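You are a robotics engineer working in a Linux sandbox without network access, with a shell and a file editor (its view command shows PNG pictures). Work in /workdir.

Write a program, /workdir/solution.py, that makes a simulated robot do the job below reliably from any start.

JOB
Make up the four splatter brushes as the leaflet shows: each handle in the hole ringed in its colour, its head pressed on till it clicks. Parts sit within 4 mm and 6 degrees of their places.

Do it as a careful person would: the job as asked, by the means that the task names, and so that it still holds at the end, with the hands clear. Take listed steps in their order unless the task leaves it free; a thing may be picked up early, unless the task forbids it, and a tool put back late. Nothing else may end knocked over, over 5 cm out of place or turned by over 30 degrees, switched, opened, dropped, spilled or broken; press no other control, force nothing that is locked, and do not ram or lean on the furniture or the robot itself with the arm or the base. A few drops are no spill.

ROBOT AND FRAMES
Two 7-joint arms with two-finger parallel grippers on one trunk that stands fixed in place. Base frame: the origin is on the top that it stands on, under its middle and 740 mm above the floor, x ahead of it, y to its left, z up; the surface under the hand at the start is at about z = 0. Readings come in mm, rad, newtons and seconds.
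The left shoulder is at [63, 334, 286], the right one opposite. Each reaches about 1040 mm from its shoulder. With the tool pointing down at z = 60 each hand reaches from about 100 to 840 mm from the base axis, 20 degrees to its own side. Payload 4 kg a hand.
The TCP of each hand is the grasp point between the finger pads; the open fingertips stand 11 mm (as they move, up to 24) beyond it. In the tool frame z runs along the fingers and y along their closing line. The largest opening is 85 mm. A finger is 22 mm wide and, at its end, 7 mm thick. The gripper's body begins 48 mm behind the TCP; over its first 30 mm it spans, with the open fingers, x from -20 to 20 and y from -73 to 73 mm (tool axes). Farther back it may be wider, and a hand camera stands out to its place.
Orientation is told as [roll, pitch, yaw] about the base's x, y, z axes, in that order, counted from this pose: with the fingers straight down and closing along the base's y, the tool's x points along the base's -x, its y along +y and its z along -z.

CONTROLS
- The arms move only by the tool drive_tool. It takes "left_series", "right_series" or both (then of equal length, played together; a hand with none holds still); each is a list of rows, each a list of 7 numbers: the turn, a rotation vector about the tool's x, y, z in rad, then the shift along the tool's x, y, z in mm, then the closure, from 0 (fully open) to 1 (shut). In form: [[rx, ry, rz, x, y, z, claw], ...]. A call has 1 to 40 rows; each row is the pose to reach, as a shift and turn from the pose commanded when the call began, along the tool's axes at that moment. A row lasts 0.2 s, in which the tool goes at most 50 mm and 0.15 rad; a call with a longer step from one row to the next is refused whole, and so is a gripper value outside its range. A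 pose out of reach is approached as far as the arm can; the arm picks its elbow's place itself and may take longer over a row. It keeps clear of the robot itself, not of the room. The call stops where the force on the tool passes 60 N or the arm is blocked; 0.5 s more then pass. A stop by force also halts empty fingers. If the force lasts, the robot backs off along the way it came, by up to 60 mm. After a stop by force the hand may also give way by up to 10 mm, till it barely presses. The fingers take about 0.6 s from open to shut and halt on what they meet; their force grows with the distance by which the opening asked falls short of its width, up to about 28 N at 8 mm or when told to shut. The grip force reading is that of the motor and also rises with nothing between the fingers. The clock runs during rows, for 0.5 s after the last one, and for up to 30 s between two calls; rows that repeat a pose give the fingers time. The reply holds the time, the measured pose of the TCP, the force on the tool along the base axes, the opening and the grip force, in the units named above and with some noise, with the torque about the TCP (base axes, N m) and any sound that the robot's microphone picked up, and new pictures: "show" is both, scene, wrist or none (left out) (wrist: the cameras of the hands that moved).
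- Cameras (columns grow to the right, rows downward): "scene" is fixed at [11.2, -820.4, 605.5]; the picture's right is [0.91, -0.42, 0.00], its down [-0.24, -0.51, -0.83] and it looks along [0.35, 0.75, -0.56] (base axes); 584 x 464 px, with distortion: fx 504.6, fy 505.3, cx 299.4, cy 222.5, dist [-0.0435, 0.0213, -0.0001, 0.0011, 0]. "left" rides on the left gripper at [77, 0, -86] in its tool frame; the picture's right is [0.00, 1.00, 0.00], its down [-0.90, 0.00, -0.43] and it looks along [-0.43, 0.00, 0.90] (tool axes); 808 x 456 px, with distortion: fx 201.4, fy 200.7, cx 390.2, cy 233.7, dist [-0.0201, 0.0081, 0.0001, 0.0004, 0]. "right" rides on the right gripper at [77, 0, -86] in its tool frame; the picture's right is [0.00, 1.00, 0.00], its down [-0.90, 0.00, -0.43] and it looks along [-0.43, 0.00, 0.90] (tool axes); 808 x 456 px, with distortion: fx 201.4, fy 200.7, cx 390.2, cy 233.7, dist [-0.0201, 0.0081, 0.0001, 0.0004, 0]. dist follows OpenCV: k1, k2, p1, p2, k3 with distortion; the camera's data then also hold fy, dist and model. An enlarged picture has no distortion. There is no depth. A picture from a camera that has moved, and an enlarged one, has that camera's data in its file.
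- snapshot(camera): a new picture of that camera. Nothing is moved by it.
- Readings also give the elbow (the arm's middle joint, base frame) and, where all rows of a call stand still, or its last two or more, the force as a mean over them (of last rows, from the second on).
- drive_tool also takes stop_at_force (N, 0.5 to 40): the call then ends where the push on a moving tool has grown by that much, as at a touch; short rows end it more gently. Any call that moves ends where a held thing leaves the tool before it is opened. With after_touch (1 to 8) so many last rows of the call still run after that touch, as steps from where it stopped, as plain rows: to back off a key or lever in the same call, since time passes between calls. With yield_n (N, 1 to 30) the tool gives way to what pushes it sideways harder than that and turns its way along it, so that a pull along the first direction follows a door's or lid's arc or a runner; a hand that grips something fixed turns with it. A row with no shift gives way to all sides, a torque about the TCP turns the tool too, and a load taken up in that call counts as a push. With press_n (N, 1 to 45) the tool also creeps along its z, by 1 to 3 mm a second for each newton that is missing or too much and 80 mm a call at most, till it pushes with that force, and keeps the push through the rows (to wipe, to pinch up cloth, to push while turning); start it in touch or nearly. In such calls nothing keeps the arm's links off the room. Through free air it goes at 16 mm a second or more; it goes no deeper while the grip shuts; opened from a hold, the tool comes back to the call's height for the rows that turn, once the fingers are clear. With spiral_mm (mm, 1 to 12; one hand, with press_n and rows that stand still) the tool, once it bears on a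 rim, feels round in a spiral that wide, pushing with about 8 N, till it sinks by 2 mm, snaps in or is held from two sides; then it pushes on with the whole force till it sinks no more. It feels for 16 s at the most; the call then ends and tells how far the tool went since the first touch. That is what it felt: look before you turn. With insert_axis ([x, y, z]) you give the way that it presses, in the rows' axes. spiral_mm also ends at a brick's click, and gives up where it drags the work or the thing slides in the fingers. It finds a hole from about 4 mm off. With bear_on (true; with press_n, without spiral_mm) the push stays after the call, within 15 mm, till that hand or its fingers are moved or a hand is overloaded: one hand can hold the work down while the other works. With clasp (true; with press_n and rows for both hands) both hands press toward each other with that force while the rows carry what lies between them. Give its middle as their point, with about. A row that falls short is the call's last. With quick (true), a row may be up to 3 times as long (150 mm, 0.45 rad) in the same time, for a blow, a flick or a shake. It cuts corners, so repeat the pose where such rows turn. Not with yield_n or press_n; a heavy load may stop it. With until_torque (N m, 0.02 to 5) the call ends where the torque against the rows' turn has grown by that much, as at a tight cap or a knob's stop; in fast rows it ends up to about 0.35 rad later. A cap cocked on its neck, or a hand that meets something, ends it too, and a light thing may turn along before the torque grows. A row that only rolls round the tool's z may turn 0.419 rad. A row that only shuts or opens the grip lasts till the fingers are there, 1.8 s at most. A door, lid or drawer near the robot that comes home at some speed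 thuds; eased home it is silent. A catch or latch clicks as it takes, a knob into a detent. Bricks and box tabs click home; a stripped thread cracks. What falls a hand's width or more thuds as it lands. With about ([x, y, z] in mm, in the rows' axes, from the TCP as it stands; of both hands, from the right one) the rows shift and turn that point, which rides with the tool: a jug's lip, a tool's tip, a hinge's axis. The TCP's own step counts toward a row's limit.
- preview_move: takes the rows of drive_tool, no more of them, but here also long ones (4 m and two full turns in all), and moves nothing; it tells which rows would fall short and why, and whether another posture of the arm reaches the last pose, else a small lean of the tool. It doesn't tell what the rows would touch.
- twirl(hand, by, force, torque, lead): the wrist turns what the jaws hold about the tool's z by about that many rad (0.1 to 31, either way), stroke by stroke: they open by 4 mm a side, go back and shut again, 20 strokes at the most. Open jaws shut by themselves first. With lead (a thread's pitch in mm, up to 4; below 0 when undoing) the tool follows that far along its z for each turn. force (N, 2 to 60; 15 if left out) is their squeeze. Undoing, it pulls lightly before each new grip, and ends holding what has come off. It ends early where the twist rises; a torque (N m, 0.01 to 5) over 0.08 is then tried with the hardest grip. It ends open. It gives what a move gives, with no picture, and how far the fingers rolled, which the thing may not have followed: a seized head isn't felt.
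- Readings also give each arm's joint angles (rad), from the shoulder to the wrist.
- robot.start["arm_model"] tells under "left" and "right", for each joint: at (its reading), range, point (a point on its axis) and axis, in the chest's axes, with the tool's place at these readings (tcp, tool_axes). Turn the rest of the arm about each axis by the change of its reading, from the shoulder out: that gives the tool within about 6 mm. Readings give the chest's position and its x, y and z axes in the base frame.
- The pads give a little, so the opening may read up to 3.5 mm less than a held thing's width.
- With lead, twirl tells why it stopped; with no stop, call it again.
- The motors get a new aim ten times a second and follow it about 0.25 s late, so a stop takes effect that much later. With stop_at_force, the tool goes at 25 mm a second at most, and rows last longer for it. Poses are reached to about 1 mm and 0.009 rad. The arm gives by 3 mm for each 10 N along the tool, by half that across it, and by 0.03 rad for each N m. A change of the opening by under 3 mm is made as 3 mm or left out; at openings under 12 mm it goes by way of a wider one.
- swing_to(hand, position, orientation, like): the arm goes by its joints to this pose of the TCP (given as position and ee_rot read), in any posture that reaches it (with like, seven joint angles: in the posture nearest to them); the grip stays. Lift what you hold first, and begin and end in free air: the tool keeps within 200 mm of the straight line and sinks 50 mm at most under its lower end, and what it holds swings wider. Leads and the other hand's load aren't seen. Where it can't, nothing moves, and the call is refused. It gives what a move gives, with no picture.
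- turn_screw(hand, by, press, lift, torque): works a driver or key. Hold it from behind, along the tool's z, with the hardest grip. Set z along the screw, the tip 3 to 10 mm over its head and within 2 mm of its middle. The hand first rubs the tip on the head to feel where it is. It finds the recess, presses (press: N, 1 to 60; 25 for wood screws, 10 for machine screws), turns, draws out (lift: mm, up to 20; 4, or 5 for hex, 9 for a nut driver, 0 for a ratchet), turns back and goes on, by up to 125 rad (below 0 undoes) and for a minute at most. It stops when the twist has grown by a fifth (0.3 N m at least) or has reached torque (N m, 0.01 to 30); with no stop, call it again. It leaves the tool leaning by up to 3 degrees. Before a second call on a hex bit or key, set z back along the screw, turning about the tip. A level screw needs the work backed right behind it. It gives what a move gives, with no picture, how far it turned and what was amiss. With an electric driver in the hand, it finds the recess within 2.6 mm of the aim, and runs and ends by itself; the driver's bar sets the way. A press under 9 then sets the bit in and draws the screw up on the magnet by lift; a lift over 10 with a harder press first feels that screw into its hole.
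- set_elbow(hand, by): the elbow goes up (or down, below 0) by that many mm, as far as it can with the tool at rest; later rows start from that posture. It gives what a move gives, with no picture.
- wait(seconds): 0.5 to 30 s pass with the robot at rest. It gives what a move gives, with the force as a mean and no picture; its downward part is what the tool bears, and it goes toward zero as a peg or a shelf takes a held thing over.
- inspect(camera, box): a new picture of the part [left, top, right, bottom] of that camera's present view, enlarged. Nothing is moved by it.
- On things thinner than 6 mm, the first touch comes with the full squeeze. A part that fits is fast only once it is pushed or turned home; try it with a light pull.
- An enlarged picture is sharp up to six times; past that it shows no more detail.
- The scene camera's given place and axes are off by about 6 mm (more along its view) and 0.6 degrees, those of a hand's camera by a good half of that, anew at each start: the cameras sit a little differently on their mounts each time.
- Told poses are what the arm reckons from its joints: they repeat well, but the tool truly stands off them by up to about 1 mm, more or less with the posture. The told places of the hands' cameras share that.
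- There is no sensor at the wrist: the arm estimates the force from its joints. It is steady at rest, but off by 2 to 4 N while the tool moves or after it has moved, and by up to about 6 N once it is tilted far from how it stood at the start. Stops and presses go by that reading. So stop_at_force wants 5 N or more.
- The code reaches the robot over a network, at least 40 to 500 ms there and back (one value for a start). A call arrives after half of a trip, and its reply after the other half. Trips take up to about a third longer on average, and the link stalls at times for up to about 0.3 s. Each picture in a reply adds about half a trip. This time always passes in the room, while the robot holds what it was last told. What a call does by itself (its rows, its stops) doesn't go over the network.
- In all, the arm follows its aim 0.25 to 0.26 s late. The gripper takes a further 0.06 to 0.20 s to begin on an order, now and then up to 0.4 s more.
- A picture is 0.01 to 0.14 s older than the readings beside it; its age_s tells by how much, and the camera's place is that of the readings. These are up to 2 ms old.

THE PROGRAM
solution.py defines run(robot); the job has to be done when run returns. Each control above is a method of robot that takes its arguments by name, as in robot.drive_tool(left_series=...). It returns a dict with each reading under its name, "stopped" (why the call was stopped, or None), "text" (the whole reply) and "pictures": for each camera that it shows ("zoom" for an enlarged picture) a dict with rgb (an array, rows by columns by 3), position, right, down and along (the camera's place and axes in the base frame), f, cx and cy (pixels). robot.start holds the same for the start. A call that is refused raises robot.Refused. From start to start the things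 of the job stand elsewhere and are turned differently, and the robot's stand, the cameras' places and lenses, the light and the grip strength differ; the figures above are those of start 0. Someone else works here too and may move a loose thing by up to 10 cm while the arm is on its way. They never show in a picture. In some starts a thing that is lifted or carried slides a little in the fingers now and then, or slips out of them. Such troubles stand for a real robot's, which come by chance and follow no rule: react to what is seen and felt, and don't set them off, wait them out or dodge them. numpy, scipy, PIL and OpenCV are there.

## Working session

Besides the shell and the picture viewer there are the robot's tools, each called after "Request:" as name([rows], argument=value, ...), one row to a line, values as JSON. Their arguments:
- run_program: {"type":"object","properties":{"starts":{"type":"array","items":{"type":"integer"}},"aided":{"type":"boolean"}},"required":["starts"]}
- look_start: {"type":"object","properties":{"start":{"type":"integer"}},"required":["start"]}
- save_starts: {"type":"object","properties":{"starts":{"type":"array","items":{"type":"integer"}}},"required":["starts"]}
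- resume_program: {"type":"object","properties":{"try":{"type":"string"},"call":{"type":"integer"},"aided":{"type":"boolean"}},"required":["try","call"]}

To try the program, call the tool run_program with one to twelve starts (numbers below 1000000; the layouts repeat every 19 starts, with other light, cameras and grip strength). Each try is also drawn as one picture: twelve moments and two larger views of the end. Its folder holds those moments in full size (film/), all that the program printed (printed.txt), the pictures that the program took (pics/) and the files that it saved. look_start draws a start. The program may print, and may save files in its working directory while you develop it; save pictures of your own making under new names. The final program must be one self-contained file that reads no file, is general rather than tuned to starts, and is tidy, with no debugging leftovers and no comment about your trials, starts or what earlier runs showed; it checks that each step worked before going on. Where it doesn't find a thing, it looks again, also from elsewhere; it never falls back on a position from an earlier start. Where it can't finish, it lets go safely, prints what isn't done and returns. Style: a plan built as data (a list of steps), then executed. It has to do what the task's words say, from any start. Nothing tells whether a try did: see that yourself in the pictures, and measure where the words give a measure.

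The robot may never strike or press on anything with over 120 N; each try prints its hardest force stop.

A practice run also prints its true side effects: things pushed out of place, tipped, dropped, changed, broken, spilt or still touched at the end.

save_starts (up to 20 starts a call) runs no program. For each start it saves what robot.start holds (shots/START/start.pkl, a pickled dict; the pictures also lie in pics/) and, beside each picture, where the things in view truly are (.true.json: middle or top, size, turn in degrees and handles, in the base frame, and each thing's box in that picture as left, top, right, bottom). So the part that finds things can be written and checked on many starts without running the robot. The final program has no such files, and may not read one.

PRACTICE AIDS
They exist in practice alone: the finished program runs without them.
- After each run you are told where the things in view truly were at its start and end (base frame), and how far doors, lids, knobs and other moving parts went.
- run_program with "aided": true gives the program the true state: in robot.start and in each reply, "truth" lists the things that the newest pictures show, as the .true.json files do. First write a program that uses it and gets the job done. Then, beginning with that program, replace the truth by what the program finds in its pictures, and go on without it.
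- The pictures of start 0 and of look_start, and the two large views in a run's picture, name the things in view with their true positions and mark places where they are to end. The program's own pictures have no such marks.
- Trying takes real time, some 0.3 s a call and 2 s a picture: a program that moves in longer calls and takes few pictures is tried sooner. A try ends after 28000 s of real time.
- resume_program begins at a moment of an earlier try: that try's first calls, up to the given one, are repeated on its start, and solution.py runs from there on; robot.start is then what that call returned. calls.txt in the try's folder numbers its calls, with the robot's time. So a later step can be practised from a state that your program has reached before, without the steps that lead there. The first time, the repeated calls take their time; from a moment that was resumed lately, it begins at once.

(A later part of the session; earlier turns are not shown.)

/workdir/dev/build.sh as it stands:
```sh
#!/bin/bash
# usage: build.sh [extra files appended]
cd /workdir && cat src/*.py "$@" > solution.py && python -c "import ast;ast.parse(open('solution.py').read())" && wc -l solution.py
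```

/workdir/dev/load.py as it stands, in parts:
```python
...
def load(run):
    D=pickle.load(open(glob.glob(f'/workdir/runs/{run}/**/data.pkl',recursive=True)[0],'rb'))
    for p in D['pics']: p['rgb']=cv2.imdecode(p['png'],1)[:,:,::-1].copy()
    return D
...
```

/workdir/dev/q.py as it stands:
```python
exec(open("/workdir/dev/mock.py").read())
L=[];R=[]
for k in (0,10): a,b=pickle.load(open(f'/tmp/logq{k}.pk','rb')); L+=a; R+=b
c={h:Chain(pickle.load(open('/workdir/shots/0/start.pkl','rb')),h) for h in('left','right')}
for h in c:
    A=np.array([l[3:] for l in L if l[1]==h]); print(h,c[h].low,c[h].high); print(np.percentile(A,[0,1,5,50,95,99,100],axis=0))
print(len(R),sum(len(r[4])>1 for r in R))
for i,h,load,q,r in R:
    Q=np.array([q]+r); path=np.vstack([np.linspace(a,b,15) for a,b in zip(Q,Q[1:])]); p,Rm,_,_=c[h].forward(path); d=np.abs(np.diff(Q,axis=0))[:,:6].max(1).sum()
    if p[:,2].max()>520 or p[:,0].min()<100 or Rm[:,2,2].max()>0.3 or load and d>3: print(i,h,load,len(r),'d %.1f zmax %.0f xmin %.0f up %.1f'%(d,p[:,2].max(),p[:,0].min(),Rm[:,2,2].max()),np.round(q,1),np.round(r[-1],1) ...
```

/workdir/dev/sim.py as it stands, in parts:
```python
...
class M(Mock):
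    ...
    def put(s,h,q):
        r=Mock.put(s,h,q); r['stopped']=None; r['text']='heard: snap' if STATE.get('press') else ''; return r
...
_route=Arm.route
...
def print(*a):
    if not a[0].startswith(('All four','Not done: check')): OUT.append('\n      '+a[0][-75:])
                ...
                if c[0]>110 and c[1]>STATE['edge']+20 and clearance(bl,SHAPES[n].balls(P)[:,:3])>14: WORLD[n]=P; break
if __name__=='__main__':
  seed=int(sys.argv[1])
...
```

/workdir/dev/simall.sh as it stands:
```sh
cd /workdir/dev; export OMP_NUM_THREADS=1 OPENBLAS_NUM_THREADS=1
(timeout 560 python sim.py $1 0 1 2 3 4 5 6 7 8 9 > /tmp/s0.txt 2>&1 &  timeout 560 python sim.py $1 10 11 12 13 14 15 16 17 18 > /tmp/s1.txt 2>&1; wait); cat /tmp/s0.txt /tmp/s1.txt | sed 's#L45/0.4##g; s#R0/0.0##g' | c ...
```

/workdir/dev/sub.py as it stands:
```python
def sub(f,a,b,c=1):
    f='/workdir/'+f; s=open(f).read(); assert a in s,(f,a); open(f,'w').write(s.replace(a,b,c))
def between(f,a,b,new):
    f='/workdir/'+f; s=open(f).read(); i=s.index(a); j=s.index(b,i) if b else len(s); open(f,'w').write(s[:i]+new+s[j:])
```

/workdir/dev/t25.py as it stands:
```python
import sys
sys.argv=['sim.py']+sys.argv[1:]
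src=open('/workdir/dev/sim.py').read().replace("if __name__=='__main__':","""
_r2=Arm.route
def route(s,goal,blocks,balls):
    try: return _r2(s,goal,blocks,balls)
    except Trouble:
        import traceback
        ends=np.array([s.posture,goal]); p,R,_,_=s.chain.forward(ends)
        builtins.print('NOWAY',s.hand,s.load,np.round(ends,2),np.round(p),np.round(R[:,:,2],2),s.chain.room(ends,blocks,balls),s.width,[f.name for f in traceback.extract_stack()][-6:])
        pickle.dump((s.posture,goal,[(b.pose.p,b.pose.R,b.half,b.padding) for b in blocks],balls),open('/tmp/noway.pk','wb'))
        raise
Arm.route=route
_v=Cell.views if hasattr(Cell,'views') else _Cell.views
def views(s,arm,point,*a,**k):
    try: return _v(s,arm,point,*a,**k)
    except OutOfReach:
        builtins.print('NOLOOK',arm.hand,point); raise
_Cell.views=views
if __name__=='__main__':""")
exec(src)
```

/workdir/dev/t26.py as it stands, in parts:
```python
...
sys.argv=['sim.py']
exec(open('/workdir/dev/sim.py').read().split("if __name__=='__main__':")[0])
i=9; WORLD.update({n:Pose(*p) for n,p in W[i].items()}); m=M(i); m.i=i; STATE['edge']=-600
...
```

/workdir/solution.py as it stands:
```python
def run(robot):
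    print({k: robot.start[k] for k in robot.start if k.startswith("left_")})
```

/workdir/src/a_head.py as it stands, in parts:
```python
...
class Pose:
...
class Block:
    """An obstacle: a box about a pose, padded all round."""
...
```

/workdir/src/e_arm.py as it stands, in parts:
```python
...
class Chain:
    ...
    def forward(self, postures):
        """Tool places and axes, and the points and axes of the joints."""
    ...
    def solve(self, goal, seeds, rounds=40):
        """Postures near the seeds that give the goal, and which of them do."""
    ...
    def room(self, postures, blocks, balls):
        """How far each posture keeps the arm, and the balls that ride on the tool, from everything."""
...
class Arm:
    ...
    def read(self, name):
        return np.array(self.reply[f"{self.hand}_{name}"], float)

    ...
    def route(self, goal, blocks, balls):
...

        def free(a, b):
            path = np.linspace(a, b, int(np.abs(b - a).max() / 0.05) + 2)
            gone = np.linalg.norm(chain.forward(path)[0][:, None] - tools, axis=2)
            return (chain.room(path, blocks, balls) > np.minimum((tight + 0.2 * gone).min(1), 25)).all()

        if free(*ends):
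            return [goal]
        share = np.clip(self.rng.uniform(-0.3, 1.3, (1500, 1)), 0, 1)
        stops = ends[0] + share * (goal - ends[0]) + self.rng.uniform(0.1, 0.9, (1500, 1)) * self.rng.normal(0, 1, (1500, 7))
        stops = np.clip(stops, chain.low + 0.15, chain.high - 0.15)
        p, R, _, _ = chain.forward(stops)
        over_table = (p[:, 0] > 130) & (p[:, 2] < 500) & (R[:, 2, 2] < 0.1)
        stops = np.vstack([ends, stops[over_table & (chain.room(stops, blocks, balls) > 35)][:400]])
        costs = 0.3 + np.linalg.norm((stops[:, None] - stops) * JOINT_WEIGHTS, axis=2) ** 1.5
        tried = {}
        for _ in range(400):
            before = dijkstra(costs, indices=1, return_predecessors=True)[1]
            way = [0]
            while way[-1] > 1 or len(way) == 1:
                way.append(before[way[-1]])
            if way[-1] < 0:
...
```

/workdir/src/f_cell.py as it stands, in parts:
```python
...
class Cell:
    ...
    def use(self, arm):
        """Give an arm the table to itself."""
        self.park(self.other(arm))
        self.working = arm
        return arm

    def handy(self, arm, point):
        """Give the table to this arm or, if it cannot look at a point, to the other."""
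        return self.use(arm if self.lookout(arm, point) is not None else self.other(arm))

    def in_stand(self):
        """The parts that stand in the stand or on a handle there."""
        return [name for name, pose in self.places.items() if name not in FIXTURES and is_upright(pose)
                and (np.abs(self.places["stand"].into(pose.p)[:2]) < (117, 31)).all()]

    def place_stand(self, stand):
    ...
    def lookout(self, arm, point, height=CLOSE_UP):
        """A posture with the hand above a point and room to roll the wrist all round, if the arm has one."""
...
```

```bash
cd /workdir && bash dev/simall.sh 200
```

```text
 0 red bluL52/0.7 blaL52/1.9 yelL52/1.9 flaR60/0.4^ fla steL45/3.4^ ste fanR110/8.2_ fanR60/0.0^ fan rouR60/0.4^ rou | sw201 hi261 25s
 1 redR52/3.2 bluR52/6.6 blaL45/1.6 
      hile trying to stand the yellow handle in its hole: no free way for the arm yelR38/6.9 flaR60/0.2^ fla steR125/8.3_ steR65/3.5^ ste fanR60/0.2^ fan rouR60/0.8^ rou | sw245 hi261 37s
 2 redL60/2.5 bluL38/2.2 bla yelL90/6.5_ yelL60/3.3 flaR60/0.8^ fla steR60/0.2^ ste fanL60/3.3^ fan rouR90/7.2_ rouR60/0.0^ rou | sw203 hi261 24s
 3 red bluL110/7.7_ bluL52/2.7 blaL52/0.7 yel flaR60/0.2^ fla steL60/2.5^ ste fanR90/6.5_ fanR60/0.0^ fan rouR60/0.2^ rou | sw208 hi261 30s
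 4 redL52/0.7 blu blaL52/0.7 yelL90/6.5_ yelL60/3.3 flaR110/7.7_ flaR60/0.0^ fla steR60/0.0^ ste fanR60/0.2^ fan rouR65/0.6^ rou | sw197 hi261 23s
 5 red bluL90/6.5_ bluL52/2.7 blaL60/2.5 yelL45/0.7 flaR45/1.3^ fla steR60/0.0^ ste fanR90/6.5_ fanR60/0.0^ fan rouR60/0.2^ rou | sw196 hi261 28s
 6 red bluL45/1.6 blaL90/9.8_ blaL52/2.7 yelL52/0.7 flaR60/0.4^ fla steL60/2.5^ ste fanR60/0.7^ fan rouR60/0.2^ rou | sw195 hi261 26s
 7 redL52/1.9 bluL110/7.7_ bluL52/2.7 blaL52/0.7 yelL60/3.3 flaR60/0.2^ fla steR60/0.2^ ste fanR110/7.7_ fanR65/0.6^ fan rouL60/2.7^ rou | sw206 hi261 28s
 8 red blu blaL90/6.5_ blaL52/2.7 yelL45/0.6 flaR60/0.0^ fla steR90/6.5_ steR60/2.7^ ste fanR60/4.0^ fan rouR45/0.9^ rou | sw193 hi261 30s
 9 redL45/1.6 blu blaL45/1.7 yelL70/7.1_ yelL52/2.7 flaR110/8.2_ flaL60/2.5^ flaL0/2.5 steR55/0.3^ ste fanR40/1.2^ fan rouR55/0.3^ rou | sw218 hi261 41s
10 redL52/0.7 blu 
      he black handle in its hole: the black handle cannot be gripped where it is 
      he black handle in its hole: the black handle cannot be gripped where it is 
      he black handle in its hole: the black handle cannot be gripped where it is 
      he black handle in its hole: the black handle cannot be gripped where it is 
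      he black handle in its hole: the black handle cannot be gripped where it is 
      he black handle in its hole: the black handle cannot be gripped where it is 
      he black handle in its hole: the black handle cannot be gripped where it is 
      Not done: stand the black handle in its hole 
      Not done: stand the yellow handle in its hole 
      Not done: press the flat head onto the red handle 
      Not done: press the stencil head onto the blue handle 
      Not done: press the fan head onto the black handle 
      Not done: press the round head onto the yellow handle | sw96 hi182 25s
11 redR52/4.4 blu blaL90/9.7_ blaL52/2.7 yelR45/4.1 flaR65/1.0^ fla steL60/2.5^ ste fanR65/1.0^ fan rouR55/0.3^ rou | sw223 hi271 27s
12 redL45/1.2 bluL45/1.6 blaL90/6.5_ blaL52/2.7 yelL90/6.5_ yelL52/2.7 flaR90/6.5_ flaR60/0.0^ fla steR90/6.5_ steR65/0.6^ ste fanR110/7.7_ fanR65/0.6^ fan rouR125/8.3_ rouR60/0.0^ rou | sw218 hi261 32s
13 (short) redL52/0.7 blu blaL45/1.6 yelR52/4.4 flaR65/1.0^ fla steR90/6.5_ steR60/0.0^ ste fanR45/0.9^ fan 
      ress the round head onto the yellow handle: the left hand cannot look there 
      ress the round head onto the yellow handle: the left hand cannot look there 
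      ress the round head onto the yellow handle: the left hand cannot look there 
      ress the round head onto the yellow handle: the left hand cannot look there 
      ress the round head onto the yellow handle: the left hand cannot look there 
      ress the round head onto the yellow handle: the left hand cannot look there 
      ress the round head onto the yellow handle: the left hand cannot look there 
      Not done: press the round head onto the yellow handle | sw222 hi261 34s
14 redL52/1.9 blu bla yel flaR60/0.2^ fla steR60/0.2^ ste fanR60/0.0^ fan rouR60/0.2^ rou | sw177 hi266 23s
15 redL45/0.5 bluL90/6.5_ bluL52/2.7 blaL90/6.5_ blaL52/2.7 yel flaR90/6.5_ flaR65/0.6^ fla steR60/0.0^ ste fanL60/2.7^ fan rouR55/3.2^ rou | sw207 hi261 32s
16 red bluL52/0.7 blaL60/2.5 yel flaR60/0.3^ fla steR60/0.2^ ste fanR65/5.2^ fan rouR60/2.8^ rou | sw169 hi261 18s
17 (short) redL52/0.7 blu blaL52/0.7 yelL52/0.7 flaR60/0.2^ fla steR60/0.0^ ste fanR90/7.7_ fanR60/0.0^ fan rouR60/0.5^ rou | sw189 hi261 23s
18 redL52/0.7 blu blaL52/0.7 yel flaR60/0.2^ fla steR45/4.0^ ste fanR60/0.2^ fan rouL60/2.7^ rou | sw195 hi261 21s
```

```bash
cd /workdir/dev && V=1 python t25.py 0 1 | head -4; cp /tmp/noway.pk /tmp/noway1.pk;  V=1 python t25.py 0 8 9 | head -6; cp /tmp/noway.pk /tmp/noway9.pk
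```

```text
NOWAY right None [[ 0.04  0.5   1.77  1.38 -0.51  1.83 -2.52]
 [ 0.98  0.91 -0.54  1.81  2.61  0.53 -2.56]] [[ 260. -640.  420.]
 [ 231.  352.  110.]] [[ 0.    0.   -1.  ]
 [ 0.2   0.77 -0.61]] [59.8  22.44] 85.0 ['set_handle', 'pick_up', 'take', 'take', 'travel', 'route']
 8 redL45/0.4 bluL45/0.4 blaL60/1.3 yelL45/0.6 flaR60/0.0^(412,-476) flaR0/0.0 steR60/0.0^(484,-476) steR0/0.0 fanR65/1.4^(484,-476) fanR0/0.0 rouR45/0.9^(484,-476) rouR0/0.0 | sw179 hi261 21s
NOWAY right None [[ 0.05  0.36  1.57  1.38 -0.37  1.75 -2.69]
 [ 1.14  1.02  0.3   1.04 -0.44  0.57 -2.1 ]] [[ 260. -640.  420.]
 [ 479.  350.   98.]] [[ 0.   -0.   -1.  ]
 [ 0.27  0.45 -0.85]] [60.23 41.6 ] 85.0 ['locate', 'examine', 'views', 'views', 'travel', 'route']
 9 redL45/0.4 bluL45/0.4 blaL45/1.7 yelL38/1.8 flaR110/8.2_(383,-50) flaL60/2.5^(502,388) 
```

```bash
cd /workdir/dev && cat > t27.py <<'EOF'
import sys
sys.argv=['sim.py']
exec(open('/workdir/dev/sim.py').read().split("if __name__=='__main__':")[0])
for i in (1,9):
    q0,q1,bl,balls=pickle.load(open(f'/tmp/noway{i}.pk','rb'))
    blocks=[Block(Pose(p,R),h,pad) for p,R,h,pad in bl]
    m=M(i); m.i=i; m.put('right',q0); arm=Arm(m,'right'); arm.reply=m.r
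    path=np.linspace(q0,q1,15); builtins.print(np.round(arm.chain.room(path,blocks,balls)))
    p,R,_,_=arm.chain.forward(path); builtins.print(np.round(p).T)
    builtins.print([int(np.argmin([arm.chain.room(q[None],[b],balls)[0] for b in blocks])) for q in path], len(blocks))
    for s in range(6):
        arm.rng=np.random.default_rng(s); t=time.time()
        try: r=_route(arm,q1,blocks,balls); builtins.print(len(r),np.round(arm.chain.forward(np.array(r))[0]).tolist(),'%.1fs'%(time.time()-t))
        except Trouble: builtins.print('fail %.1fs'%(time.time()-t))
EOF
OMP_NUM_THREADS=1 python t27.py
```

```text
[ 60.  60.  60.  59.  59.  59.  59.  55. -21. -72. -75. -52. -62.  41.  22.]
[[ 260.  257.  259.  278.  320.  387.  476.  573.  659.  714.  722.  672.  566.  413.  231.]
 [-640. -632. -633. -642. -652. -650. -623. -561. -458. -319. -154.   15.  169.  286.  352.]
 [ 420.  390.  374.  371.  373.  374.  368.  349.  317.  274.  224.  176.  136.  113.  110.]]
[0, 0, 0, 0, 0, 0, 0, 20, 20, 20, 20, 12, 13, 12, 21] 26
2 [[549.0, -76.0, 426.0], [231.0, 352.0, 110.0]] 2.4s
fail 2.5s
fail 2.4s
fail 2.3s
fail 2.4s
3 [[521.0, -92.0, 310.0], [343.0, 338.0, 244.0], [231.0, 352.0, 110.0]] 2.1s
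[ 60.  60.  60.  60.  59.  44.   0. -44. -75. -86. -78. -51. -39. -17.  42.]
[[ 260.  326.  396.  465.  532.  592.  642.  680.  702.  708.  696.  666.  618.  555.  479.]
 [-640. -636. -619. -588. -541. -480. -405. -319. -224. -123.  -20.   82.  180.  270.  350.]
 [ 420.  408.  393.  377.  357.  335.  311.  285.  257.  229.  200.  172.  145.  120.   98.]]
[0, 0, 0, 0, 0, 25, 25, 25, 25, 25, 25, 25, 12, 12, 24] 31
3 [[507.0, 35.0, 384.0], [540.0, 274.0, 276.0], [479.0, 350.0, 98.0]] 0.4s
fail 2.0s
3 [[451.0, 23.0, 315.0], [488.0, 259.0, 296.0], [479.0, 350.0, 98.0]] 0.7s
3 [[531.0, -72.0, 388.0], [566.0, 145.0, 335.0], [479.0, 350.0, 98.0]] 0.6s
3 [[456.0, -21.0, 317.0], [448.0, 265.0, 248.0], [479.0, 350.0, 98.0]] 0.8s
3 [[485.0, -413.0, 329.0], [401.0, 270.0, 411.0], [479.0, 350.0, 98.0]] 1.4s
```

```bash
cd /workdir && cat > /tmp/e1.py <<'EOF'
exec(open('/workdir/dev/sub.py').read())
f='src/e_arm.py'
between(f,'        share = np.clip(self.rng.uniform(-0.3','        p, R, _, _ = chain.forward(stops)\n        over_table','''        share = np.clip(self.rng.uniform(-0.3, 1.3, (600, 1)), 0, 1)
        stops = ends[0] + share * (goal - ends[0]) + self.rng.uniform(0, 0.6, (600, 1)) * self.rng.normal(0, 1, (600, 7))
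        places = tools[0] + share * (tools[1] - tools[0]) + self.rng.uniform((-100, -80, -30), (150, 80, 280), (600, 3))
        stops = np.clip(chain.solve(Pose(places, chain.forward(stops)[1]), stops, 6)[0], chain.low + 0.15, chain.high - 0.15)
''')
sub(f,'> 35)][:400]','> 30)][:250]')
f='src/f_cell.py'
between(f,'    def handy(','    def in_stand','''    def handy(self, arm, point):
        """Give the table to this arm, unless the other is much nearer to a point or alone can look at it."""
        def distance(either):
            return np.linalg.norm(point - either.chain.points[1]) - 150 * (either is arm)

        near, far = sorted(self.arms.values(), key=distance)
        return self.use(near if self.lookout(near, point) is not None else far)

''')
EOF
python /tmp/e1.py; cd dev; OMP_NUM_THREADS=1 python t27.py; bash simall.sh 0; python q.py | tail -n +17
```

```text
[ 60.  60.  60.  59.  59.  59.  59.  55. -21. -72. -75. -52. -62.  41.  22.]
[[ 260.  257.  259.  278.  320.  387.  476.  573.  659.  714.  722.  672.  566.  413.  231.]
 [-640. -632. -633. -642. -652. -650. -623. -561. -458. -319. -154.   15.  169.  286.  352.]
 [ 420.  390.  374.  371.  373.  374.  368.  349.  317.  274.  224.  176.  136.  113.  110.]]
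[0, 0, 0, 0, 0, 0, 0, 20, 20, 20, 20, 12, 13, 12, 21] 26
3 [[373.0, -448.0, 336.0], [371.0, 305.0, 396.0], [231.0, 352.0, 110.0]] 0.1s
3 [[391.0, -161.0, 387.0], [319.0, 185.0, 255.0], [231.0, 352.0, 110.0]] 0.1s
2 [[309.0, 91.0, 219.0], [231.0, 352.0, 110.0]] 0.1s
3 [[386.0, -242.0, 293.0], [376.0, 170.0, 209.0], [231.0, 352.0, 110.0]] 0.1s
3 [[378.0, -282.0, 343.0], [364.0, 191.0, 215.0], [231.0, 352.0, 110.0]] 0.1s
3 [[329.0, -111.0, 253.0], [378.0, 245.0, 266.0], [231.0, 352.0, 110.0]] 0.1s
[ 60.  60.  60.  60.  59.  44.   0. -44. -75. -86. -78. -51. -39. -17.  42.]
[[ 260.  326.  396.  465.  532.  592.  642.  680.  702.  708.  696.  666.  618.  555.  479.]
 [-640. -636. -619. -588. -541. -480. -405. -319. -224. -123.  -20.   82.  180.  270.  350.]
 [ 420.  408.  393.  377.  357.  335.  311.  285.  257.  229.  200.  172.  145.  120.   98.]]
[0, 0, 0, 0, 0, 25, 25, 25, 25, 25, 25, 25, 12, 12, 24] 31
3 [[440.0, -256.0, 353.0], [456.0, 229.0, 290.0], [479.0, 350.0, 98.0]] 0.1s
3 [[472.0, -334.0, 436.0], [435.0, 218.0, 285.0], [479.0, 350.0, 98.0]] 0.1s
3 [[530.0, 55.0, 355.0], [550.0, 318.0, 323.0], [479.0, 350.0, 98.0]] 0.1s
3 [[384.0, -332.0, 370.0], [502.0, 290.0, 381.0], [479.0, 350.0, 98.0]] 0.1s
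3 [[500.0, -247.0, 338.0], [499.0, 300.0, 277.0], [479.0, 350.0, 98.0]] 0.1s
3 [[484.0, -119.0, 333.0], [456.0, 316.0, 326.0], [479.0, 350.0, 98.0]] 0.1s
 0 red bluL52/0.7 bla yelL45/0.5 flaR60/0.4^ fla steL65/3.1^ ste fanR90/6.5_ fanR60/0.0^ fan rouR60/0.4^ rou | sw208 hi261 16s
 1 redR52/3.2 bluR52/6.6 blaL60/1.8 yelR38/5.6 flaR60/0.0^ fla steR125/8.3_ steR60/0.0^ ste fanR125/8.3_ fanR60/0.0^ fan rouR60/0.8^ rou | sw275 hi261 33s
 2 red bluL52/2.0 bla yel flaR60/0.8^ fla steR90/6.5_ steR60/0.0^ ste fanL60/3.3^ fan rouR40/4.1^ rou | sw200 hi271 19s
 3 red blu blaL52/0.7 yel flaR60/4.8^ fla steL60/2.5^ ste fanR60/0.0^ fan rouR60/0.0^ rou | sw212 hi279 20s
 4 redL52/0.7 blu blaL52/0.7 yel flaR60/0.8^ fla steR60/0.0^ ste fanR60/0.8^ fan rouR65/0.6^ rou | sw183 hi261 18s
 5 red bluL52/0.7 bla yelL52/0.7 flaR45/1.3^ fla steR60/0.0^ ste fanR60/0.8^ fan rouR45/1.7^ rou | sw179 hi261 20s
 6 red bluL52/0.7 bla yelL52/0.7 flaR60/0.4^ fla steL60/2.5^ ste fanR60/0.7^ fan rouR60/0.8^ rou | sw187 hi286 19s
 7 redL52/0.7 bluL45/0.6 blaL52/0.7 yel flaR110/9.6_ flaR65/0.6^ fla steR60/0.0^ ste fanR110/7.7_ fanR60/0.0^ fan rouR60/0.8^ rou | sw194 hi261 21s
 8 red blu blaL60/1.3 yelL45/0.6 flaR60/0.0^ fla steR60/0.0^ ste fanR65/1.4^ fan rouR40/1.2^ rou | sw179 hi261 21s
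 9 red blu blaL45/1.7 yelL38/1.8 flaR110/8.2_ flaL60/2.5^ flaL0/2.5 steR125/8.8_ steL60/2.5^ steL0/2.5 fanR40/1.2^ fan rouR55/0.3^ rou | sw227 hi306 37s
10 redL52/0.7 blu bla yel flaR60/0.6^ fla steR70/11.3_ steR60/0.0^ ste fanR125/8.3_ fanR60/0.0^ fan rouR60/0.8^ rou | sw215 hi261 20s
11 red blu bla yelL60/1.3 flaR55/0.4^ fla steL60/2.5^ ste fanR110/8.0_ fanR60/0.0^ fan rouR55/0.3^ rou | sw210 hi263 20s
12 redL45/1.2 bluR52/3.2 bla yelL38/3.1 flaR90/6.5_ flaR65/0.6^ fla steR90/6.5_ steR60/0.0^ ste fanR110/7.7_ fanR60/0.0^ fan rouR125/8.3_ rouR60/0.0^ rou | sw221 hi261 27s
13 (short) redL52/0.7 blu blaL52/0.7 yel flaR60/0.3^ fla steR60/5.0^ ste fanR45/0.9^ fan rouR60/2.7^ rou | sw201 hi261 21s
14 redL52/0.7 blu bla yel flaR90/6.5_ flaR60/0.0^ fla steR60/0.0^ ste fanR60/0.0^ fan rouL55/3.6^ rou | sw196 hi270 25s
15 redL45/0.5 blu blaL52/0.7 yel flaR90/6.5_ flaR65/0.6^ fla steR60/0.0^ ste fanL60/4.6^ fan rouR55/3.2^ rou | sw195 hi336 24s
16 red bluL52/0.7 bla yel flaR60/0.3^ fla steL55/3.3^ ste fanR65/5.2^ fan rouR60/2.8^ rou | sw177 hi274 17s
17 (short) redL52/0.7 blu blaL52/0.7 yelL52/0.7 flaR60/0.0^ fla steR60/0.0^ ste fanR60/0.0^ fan rouR65/0.6^ rou | sw195 hi267 18s
18 redL52/0.7 blu blaL52/0.7 yel flaR60/0.8^ fla steR45/4.0^ ste fanR90/6.8_ fanR60/0.0^ fan rouR110/7.7_ rouR65/0.6^ rou | sw205 hi261 19s
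2495 521
```

```bash
cd /workdir && bash dev/build.sh dev/trace.py
```

```text
1800 solution.py
```

Request:
run_program(starts=[9,58,62,63,65,68], aided=true)

```text
start 9: the program ran to its end; ended at 1565 s after 534 calls; force stops 0; side effects: none; picture: runs/036_start9/film.png
truly, at the start (base frame, mm): brush stand middle [248.0, -10.0, 26.0], turned -131.0 degrees; red brush handle middle [334.0, 280.0, 25.0], turned 167.0 degrees; blue brush handle middle [232.0, 303.0, 25.0], turned 167.0 degrees; black brush handle middle [384.0, 268.0, 25.0], turned 167.0 degrees; yellow brush handle middle [283.0, 291.0, 25.0], turned 167.0 degrees; flat brush head middle [384.0, -172.0, 7.0], turned 46.0 degrees; stencil brush head middle [187.0, -181.0, 14.0], turned 149.0 degrees; fan brush head middle [258.0, -178.0, 15.0], turned 21.0 degrees; round brush head middle [192.0, -245.0, 12.0], turned 100.0 degrees; brush leaflet middle [539.0, -59.0, 133.0], turned -90.0 degrees; brush head board middle [281.0, -242.0, 9.0], turned -92.0 degrees; handle board middle [308.0, 285.0, 13.0], turned -103.0 degrees
truly, at the end (base frame, mm): brush stand middle [248.0, -10.0, 26.0], turned -131.0 degrees; red brush handle middle [308.0, 58.0, 74.0], turned -139.0 degrees; blue brush handle middle [268.0, 13.0, 74.0], turned 21.0 degrees; black brush handle middle [228.0, -32.0, 74.0], turned 43.0 degrees; yellow brush handle middle [189.0, -78.0, 74.0], turned 151.0 degrees; flat brush head middle [308.0, 58.0, 143.0], turned -131.0 degrees; stencil brush head middle [268.0, 13.0, 141.0], turned 116.0 degrees; fan brush head middle [228.0, -32.0, 143.0], turned -131.0 degrees; round brush head middle [189.0, -78.0, 145.0], turned -148.0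 degrees
[534] All four brushes are made up.
[534] END 534 calls 129 pics 1564.7 s; cpu 127

start 58: the program ran to its end; ended at 2440 s after 757 calls; force stops 0; side effects: none; picture: runs/036_start58/film.png
truly, at the start (base frame, mm): brush stand middle [200.0, 101.0, 26.0], turned 126.0 degrees; red brush handle middle [292.0, 387.0, 25.0], turned 158.0 degrees; blue brush handle middle [195.0, 425.0, 25.0], turned 158.0 degrees; black brush handle middle [341.0, 368.0, 25.0], turned 158.0 degrees; yellow brush handle middle [244.0, 406.0, 25.0], turned 158.0 degrees; flat brush head middle [198.0, -88.0, 10.0], turned -152.0 degrees; stencil brush head middle [252.0, -232.0, 17.0], turned -57.0 degrees; fan brush head middle [200.0, -174.0, 13.0], turned -39.0 degrees; round brush head middle [414.0, -214.0, 7.0], turned -168.0 degrees; brush leaflet middle [549.0, 14.0, 133.0], turned -88.0 degrees; brush head board middle [285.0, -182.0, 9.0], turned -97.0 degrees; handle board middle [267.0, 396.0, 13.0], turned -112.0 degrees
truly, at the end (base frame, mm): brush stand middle [200.0, 101.0, 26.0], turned 126.0 degrees; red brush handle middle [252.0, 29.0, 74.0], turned -128.0 degrees; blue brush handle middle [217.0, 77.0, 74.0], turned -19.0 degrees; black brush handle middle [182.0, 126.0, 74.0], turned -152.0 degrees; yellow brush handle middle [147.0, 174.0, 74.0], turned -149.0 degrees; flat brush head middle [252.0, 29.0, 143.0], turned 125.0 degrees; stencil brush head middle [217.0, 77.0, 141.0], turned -155.0 degrees; fan brush head middle [182.0, 126.0, 143.0], turned 125.0 degrees; round brush head middle [147.0, 174.0, 145.0], turned -97.0 degrees
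[248] REFUSED swing_to it found no way there; nothing moved {'hand': array('right', dtype='<U5'), 'position': array([ 429.07, -312.45,  113.97]), 'orientation': array([-0.  ,  1.05,  1.62]), 'like': array([ 1.  ,  0.93,  0.5 ,  1.84,  0.53,  1.11, -2.49])} from [ 1.03  0.73 -0.22  1.91  0.49  1.49 -0.14] [252.0, -184.5, 154.6]
[250]    STOPPED 250 swing_to stopped (right hand): the held thing left the tool; the commanded pose is now the measured one
[250] Trouble while trying to press the flat head onto the red handle: the swing was stopped: stopped (right hand): the held thing left the tool; the commanded pose is now the measured one
[293]    STOPPED 293 swing_to stopped (right hand): the held thing left the tool; the commanded pose is now the measured one
[293] Trouble while trying to press the flat head onto the red handle: the swing was stopped: stopped (right hand): the held thing left the tool; the commanded pose is now the measured one
[328] REFUSED swing_to it found no way there; nothing moved {'hand': array('right', dtype='<U5'), 'position': array([ 492.84, -387.73,  117.36]), 'orientation': array([ 0.  , -0.79, -1.06]), 'like': array([-0.03,  0.71, -0.58,  2.16,  1.47,  1.16,  0.43])} from [-0.04  1.03 -0.85  2.35  1.1   1.52  2.74] [282.3, -420.2, 85.4]
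[504]    STOPPED 504 swing_to stopped (right hand): the held thing left the tool; the commanded pose is now the measured one
[504] Trouble while trying to press the fan head onto the black handle: the swing was stopped: stopped (right hand): the held thing left the tool; the commanded pose is now the measured one
[537]    STOPPED 537 swing_to stopped (right hand): the held thing left the tool; the commanded pose is now the measured one
[537] Trouble while trying to press the fan head onto the black handle: the swing was stopped: stopped (right hand): the held thing left the tool; the commanded pose is now the measured one
[620]    STOPPED 620 drive_tool stopped in row 8 (right hand): the held thing left the tool; the commanded pose is now the measured one
[620] Trouble while trying to press the round head onto the yellow handle: the right hand was stopped: stopped in row 8 (right hand): the held thing left the tool; the commanded pose is now the measured one
[755] All four brushes are made up.
[755] END 755 calls 185 pics 2439.6 s; cpu 201

start 62: the program ran to its end; ended at 1646 s after 612 calls; force stops 0; side effects: none; picture: runs/036_start62/film.png
truly, at the start (base frame, mm): brush stand middle [227.0, 22.0, 26.0], turned 26.0 degrees; red brush handle middle [386.0, 246.0, 25.0], turned 162.0 degrees; blue brush handle middle [287.0, 277.0, 25.0], turned 162.0 degrees; black brush handle middle [436.0, 230.0, 25.0], turned 162.0 degrees; yellow brush handle middle [337.0, 261.0, 25.0], turned 162.0 degrees; flat brush head middle [297.0, -403.0, 14.0], turned -32.0 degrees; stencil brush head middle [319.0, -272.0, 17.0], turned 119.0 degrees; fan brush head middle [425.0, -330.0, 13.0], turned 41.0 degrees; round brush head middle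 [248.0, -293.0, 12.0], turned -122.0 degrees; brush leaflet middle [575.0, -103.0, 133.0], turned -88.0 degrees; brush head board middle [337.0, -344.0, 9.0], turned -93.0 degrees; handle board middle [361.0, 253.0, 13.0], turned -108.0 degrees
truly, at the end (base frame, mm): brush stand middle [227.0, 22.0, 26.0], turned 26.0 degrees; red brush handle middle [146.0, -17.0, 74.0], turned 178.0 degrees; blue brush handle middle [200.0, 9.0, 74.0], turned -162.0 degrees; black brush handle middle [254.0, 35.0, 74.0], turned -165.0 degrees; yellow brush handle middle [308.0, 61.0, 74.0], turned -142.0 degrees; flat brush head middle [146.0, -18.0, 143.0], turned -154.0 degrees; stencil brush head middle [200.0, 9.0, 141.0], turned 82.0 degrees; fan brush head middle [254.0, 35.0, 143.0], turned -154.0 degrees; round brush head middle [308.0, 61.0, 145.0], turned 117.0 degrees
[340]    STOPPED 340 drive_tool stopped in row 8 (right hand): the held thing left the tool; the commanded pose is now the measured one
[340] Trouble while trying to press the fan head onto the black handle: the right hand was stopped: stopped in row 8 (right hand): the held thing left the tool; the commanded pose is now the measured one
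[424]    STOPPED 424 drive_tool stopped in row 7 (right hand): the held thing left the tool; the commanded pose is now the measured one
[424] Trouble while trying to press the fan head onto the black handle: the right hand was stopped: stopped in row 7 (right hand): the held thing left the tool; the commanded pose is now the measured one
[528] Trouble while trying to press the round head onto the yellow handle: the round head has turned in the fingers
[612] All four brushes are made up.
[612] END 612 calls 159 pics 1645.5 s; cpu 143

start 63: the program ran to its end; ended at 1475 s after 468 calls; force stops 0; side effects: none; picture: runs/036_start63/film.png
truly, at the start (base frame, mm): brush stand middle [323.0, -8.0, 26.0], turned 78.0 degrees; red brush handle middle [434.0, 276.0, 25.0], turned 173.0 degrees; blue brush handle middle [331.0, 288.0, 25.0], turned 173.0 degrees; black brush handle middle [486.0, 270.0, 25.0], turned 173.0 degrees; yellow brush handle middle [382.0, 282.0, 25.0], turned 173.0 degrees; flat brush head middle [323.0, -302.0, 15.0], turned 154.0 degrees; stencil brush head middle [398.0, -242.0, 17.0], turned 161.0 degrees; fan brush head middle [385.0, -296.0, 15.0], turned 99.0 degrees; round brush head middle [419.0, -366.0, 7.0], turned 92.0 degrees; brush leaflet middle [615.0, -90.0, 133.0], turned -80.0 degrees; handle board middle [407.0, 279.0, 13.0], turned -97.0 degrees; brush head board middle [385.0, -255.0, 9.0], turned -90.0 degrees
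truly, at the end (base frame, mm): brush stand middle [323.0, -8.0, 26.0], turned 78.0 degrees; red brush handle middle [304.0, -97.0, 74.0], turned 3.0 degrees; blue brush handle middle [317.0, -38.0, 74.0], turned -130.0 degrees; black brush handle middle [329.0, 21.0, 74.0], turned -155.0 degrees; yellow brush handle middle [341.0, 80.0, 74.0], turned -132.0 degrees; flat brush head middle [304.0, -97.0, 144.0], turned -102.0 degrees; stencil brush head middle [317.0, -38.0, 141.0], turned -156.0 degrees; fan brush head middle [329.0, 21.0, 143.0], turned 78.0 degrees; round brush head middle [341.0, 80.0, 145.0], turned 167.0 degrees
[468] All four brushes are made up.
[468] END 468 calls 122 pics 1474.9 s; cpu 102

start 65: the program ran to its end; ended at 4639 s after 1493 calls; force stops 0; side effects: none; picture: runs/036_start65/film.png
truly, at the start (base frame, mm): brush stand middle [273.0, -45.0, 26.0], turned 179.0 degrees; red brush handle middle [402.0, 205.0, 25.0], turned 157.0 degrees; blue brush handle middle [306.0, 245.0, 25.0], turned 157.0 degrees; black brush handle middle [450.0, 184.0, 25.0], turned 157.0 degrees; yellow brush handle middle [354.0, 225.0, 25.0], turned 157.0 degrees; flat brush head middle [306.0, -311.0, 15.0], turned 130.0 degrees; stencil brush head middle [433.0, -172.0, 9.0], turned 146.0 degrees; fan brush head middle [412.0, -291.0, 15.0], turned 152.0 degrees; round brush head middle [213.0, -366.0, 7.0], turned -18.0 degrees; brush leaflet middle [572.0, -169.0, 133.0], turned -88.0 degrees; brush head board middle [342.0, -305.0, 9.0], turned -91.0 degrees; handle board middle [377.0, 215.0, 13.0], turned -113.0 degrees
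truly, at the end (base frame, mm): brush stand middle [273.0, -45.0, 26.0], turned 179.0 degrees; red brush handle middle [364.0, -47.0, 74.0], turned -122.0 degrees; blue brush handle middle [304.0, -45.0, 74.0], turned 16.0 degrees; black brush handle middle [243.0, -44.0, 74.0], turned -121.0 degrees; yellow brush handle middle [183.0, -44.0, 74.0], turned 40.0 degrees; flat brush head middle [364.0, -47.0, 143.0], turned 179.0 degrees; stencil brush head middle [444.0, -331.0, 9.0], turned -176.0 degrees; fan brush head middle [420.0, -297.0, 16.0], turned 152.0 degrees; round brush head middle [213.0, -366.0, 7.0], turned -18.0 degrees
[283]    STOPPED 283 swing_to stopped (right hand): the held thing left the tool; the commanded pose is now the measured one
[283] Trouble while trying to press the stencil head onto the blue handle: the swing was stopped: stopped (right hand): the held thing left the tool; the commanded pose is now the measured one
[486] Trouble while trying to press the stencil head onto the blue handle: the stencil head is nowhere to be seen
[684] Trouble while trying to press the stencil head onto the blue handle: the stencil head is nowhere to be seen
[882] Trouble while trying to press the stencil head onto the blue handle: the stencil head is nowhere to be seen
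[1082] Trouble while trying to press the stencil head onto the blue handle: the stencil head is nowhere to be seen
[1278] Trouble while trying to press the stencil head onto the blue handle: the stencil head is nowhere to be seen
[1485] Trouble while trying to press the stencil head onto the blue handle: the stencil head is nowhere to be seen
[1493] Not done: press the stencil head onto the blue handle
[1493] Not done: press the fan head onto the black handle
[1493] Not done: press the round head onto the yellow handle
[1493] Not done: check the flat brush once more
[1493] Not done: check the stencil brush once more
[1493] Not done: check the fan brush once more
[1493] END 1493 calls 538 pics 4638.7 s; cpu 765

start 68: the program ran to its end; ended at 1413 s after 510 calls; force stops 0; side effects: none; picture: runs/036_start68/film.png
truly, at the start (base frame, mm): brush stand middle [312.0, -110.0, 26.0], turned -173.0 degrees; red brush handle middle [378.0, 185.0, 25.0], turned -178.0 degrees; blue brush handle middle [274.0, 181.0, 25.0], turned -178.0 degrees; black brush handle middle [430.0, 187.0, 25.0], turned -178.0 degrees; yellow brush handle middle [326.0, 183.0, 25.0], turned -178.0 degrees; flat brush head middle [278.0, -324.0, 15.0], turned -7.0 degrees; stencil brush head middle [203.0, -361.0, 9.0], turned -9.0 degrees; fan brush head middle [332.0, -366.0, 15.0], turned -49.0 degrees; round brush head middle [396.0, -310.0, 15.0], turned 30.0 degrees; brush head board middle [331.0, -374.0, 9.0], turned -99.0 degrees; handle board middle [351.0, 183.0, 13.0], turned -88.0 degrees; brush leaflet middle [589.0, -108.0, 133.0], turned -92.0 degrees
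truly, at the end (base frame, mm): brush stand middle [312.0, -110.0, 26.0], turned -173.0 degrees; red brush handle middle [401.0, -99.0, 74.0], turned -90.0 degrees; blue brush handle middle [341.0, -106.0, 74.0], turned -110.0 degrees; black brush handle middle [282.0, -113.0, 74.0], turned 3.0 degrees; yellow brush handle middle [222.0, -121.0, 74.0], turned -115.0 degrees; flat brush head middle [401.0, -99.0, 143.0], turned -173.0 degrees; stencil brush head middle [341.0, -106.0, 141.0], turned -17.0 degrees; fan brush head middle [282.0, -113.0, 144.0], turned -172.0 degrees; round brush head middle [221.0, -121.0, 145.0], turned -104.0 degrees
[510] All four brushes are made up.
[510] END 510 calls 128 pics 1413.0 s; cpu 110
```

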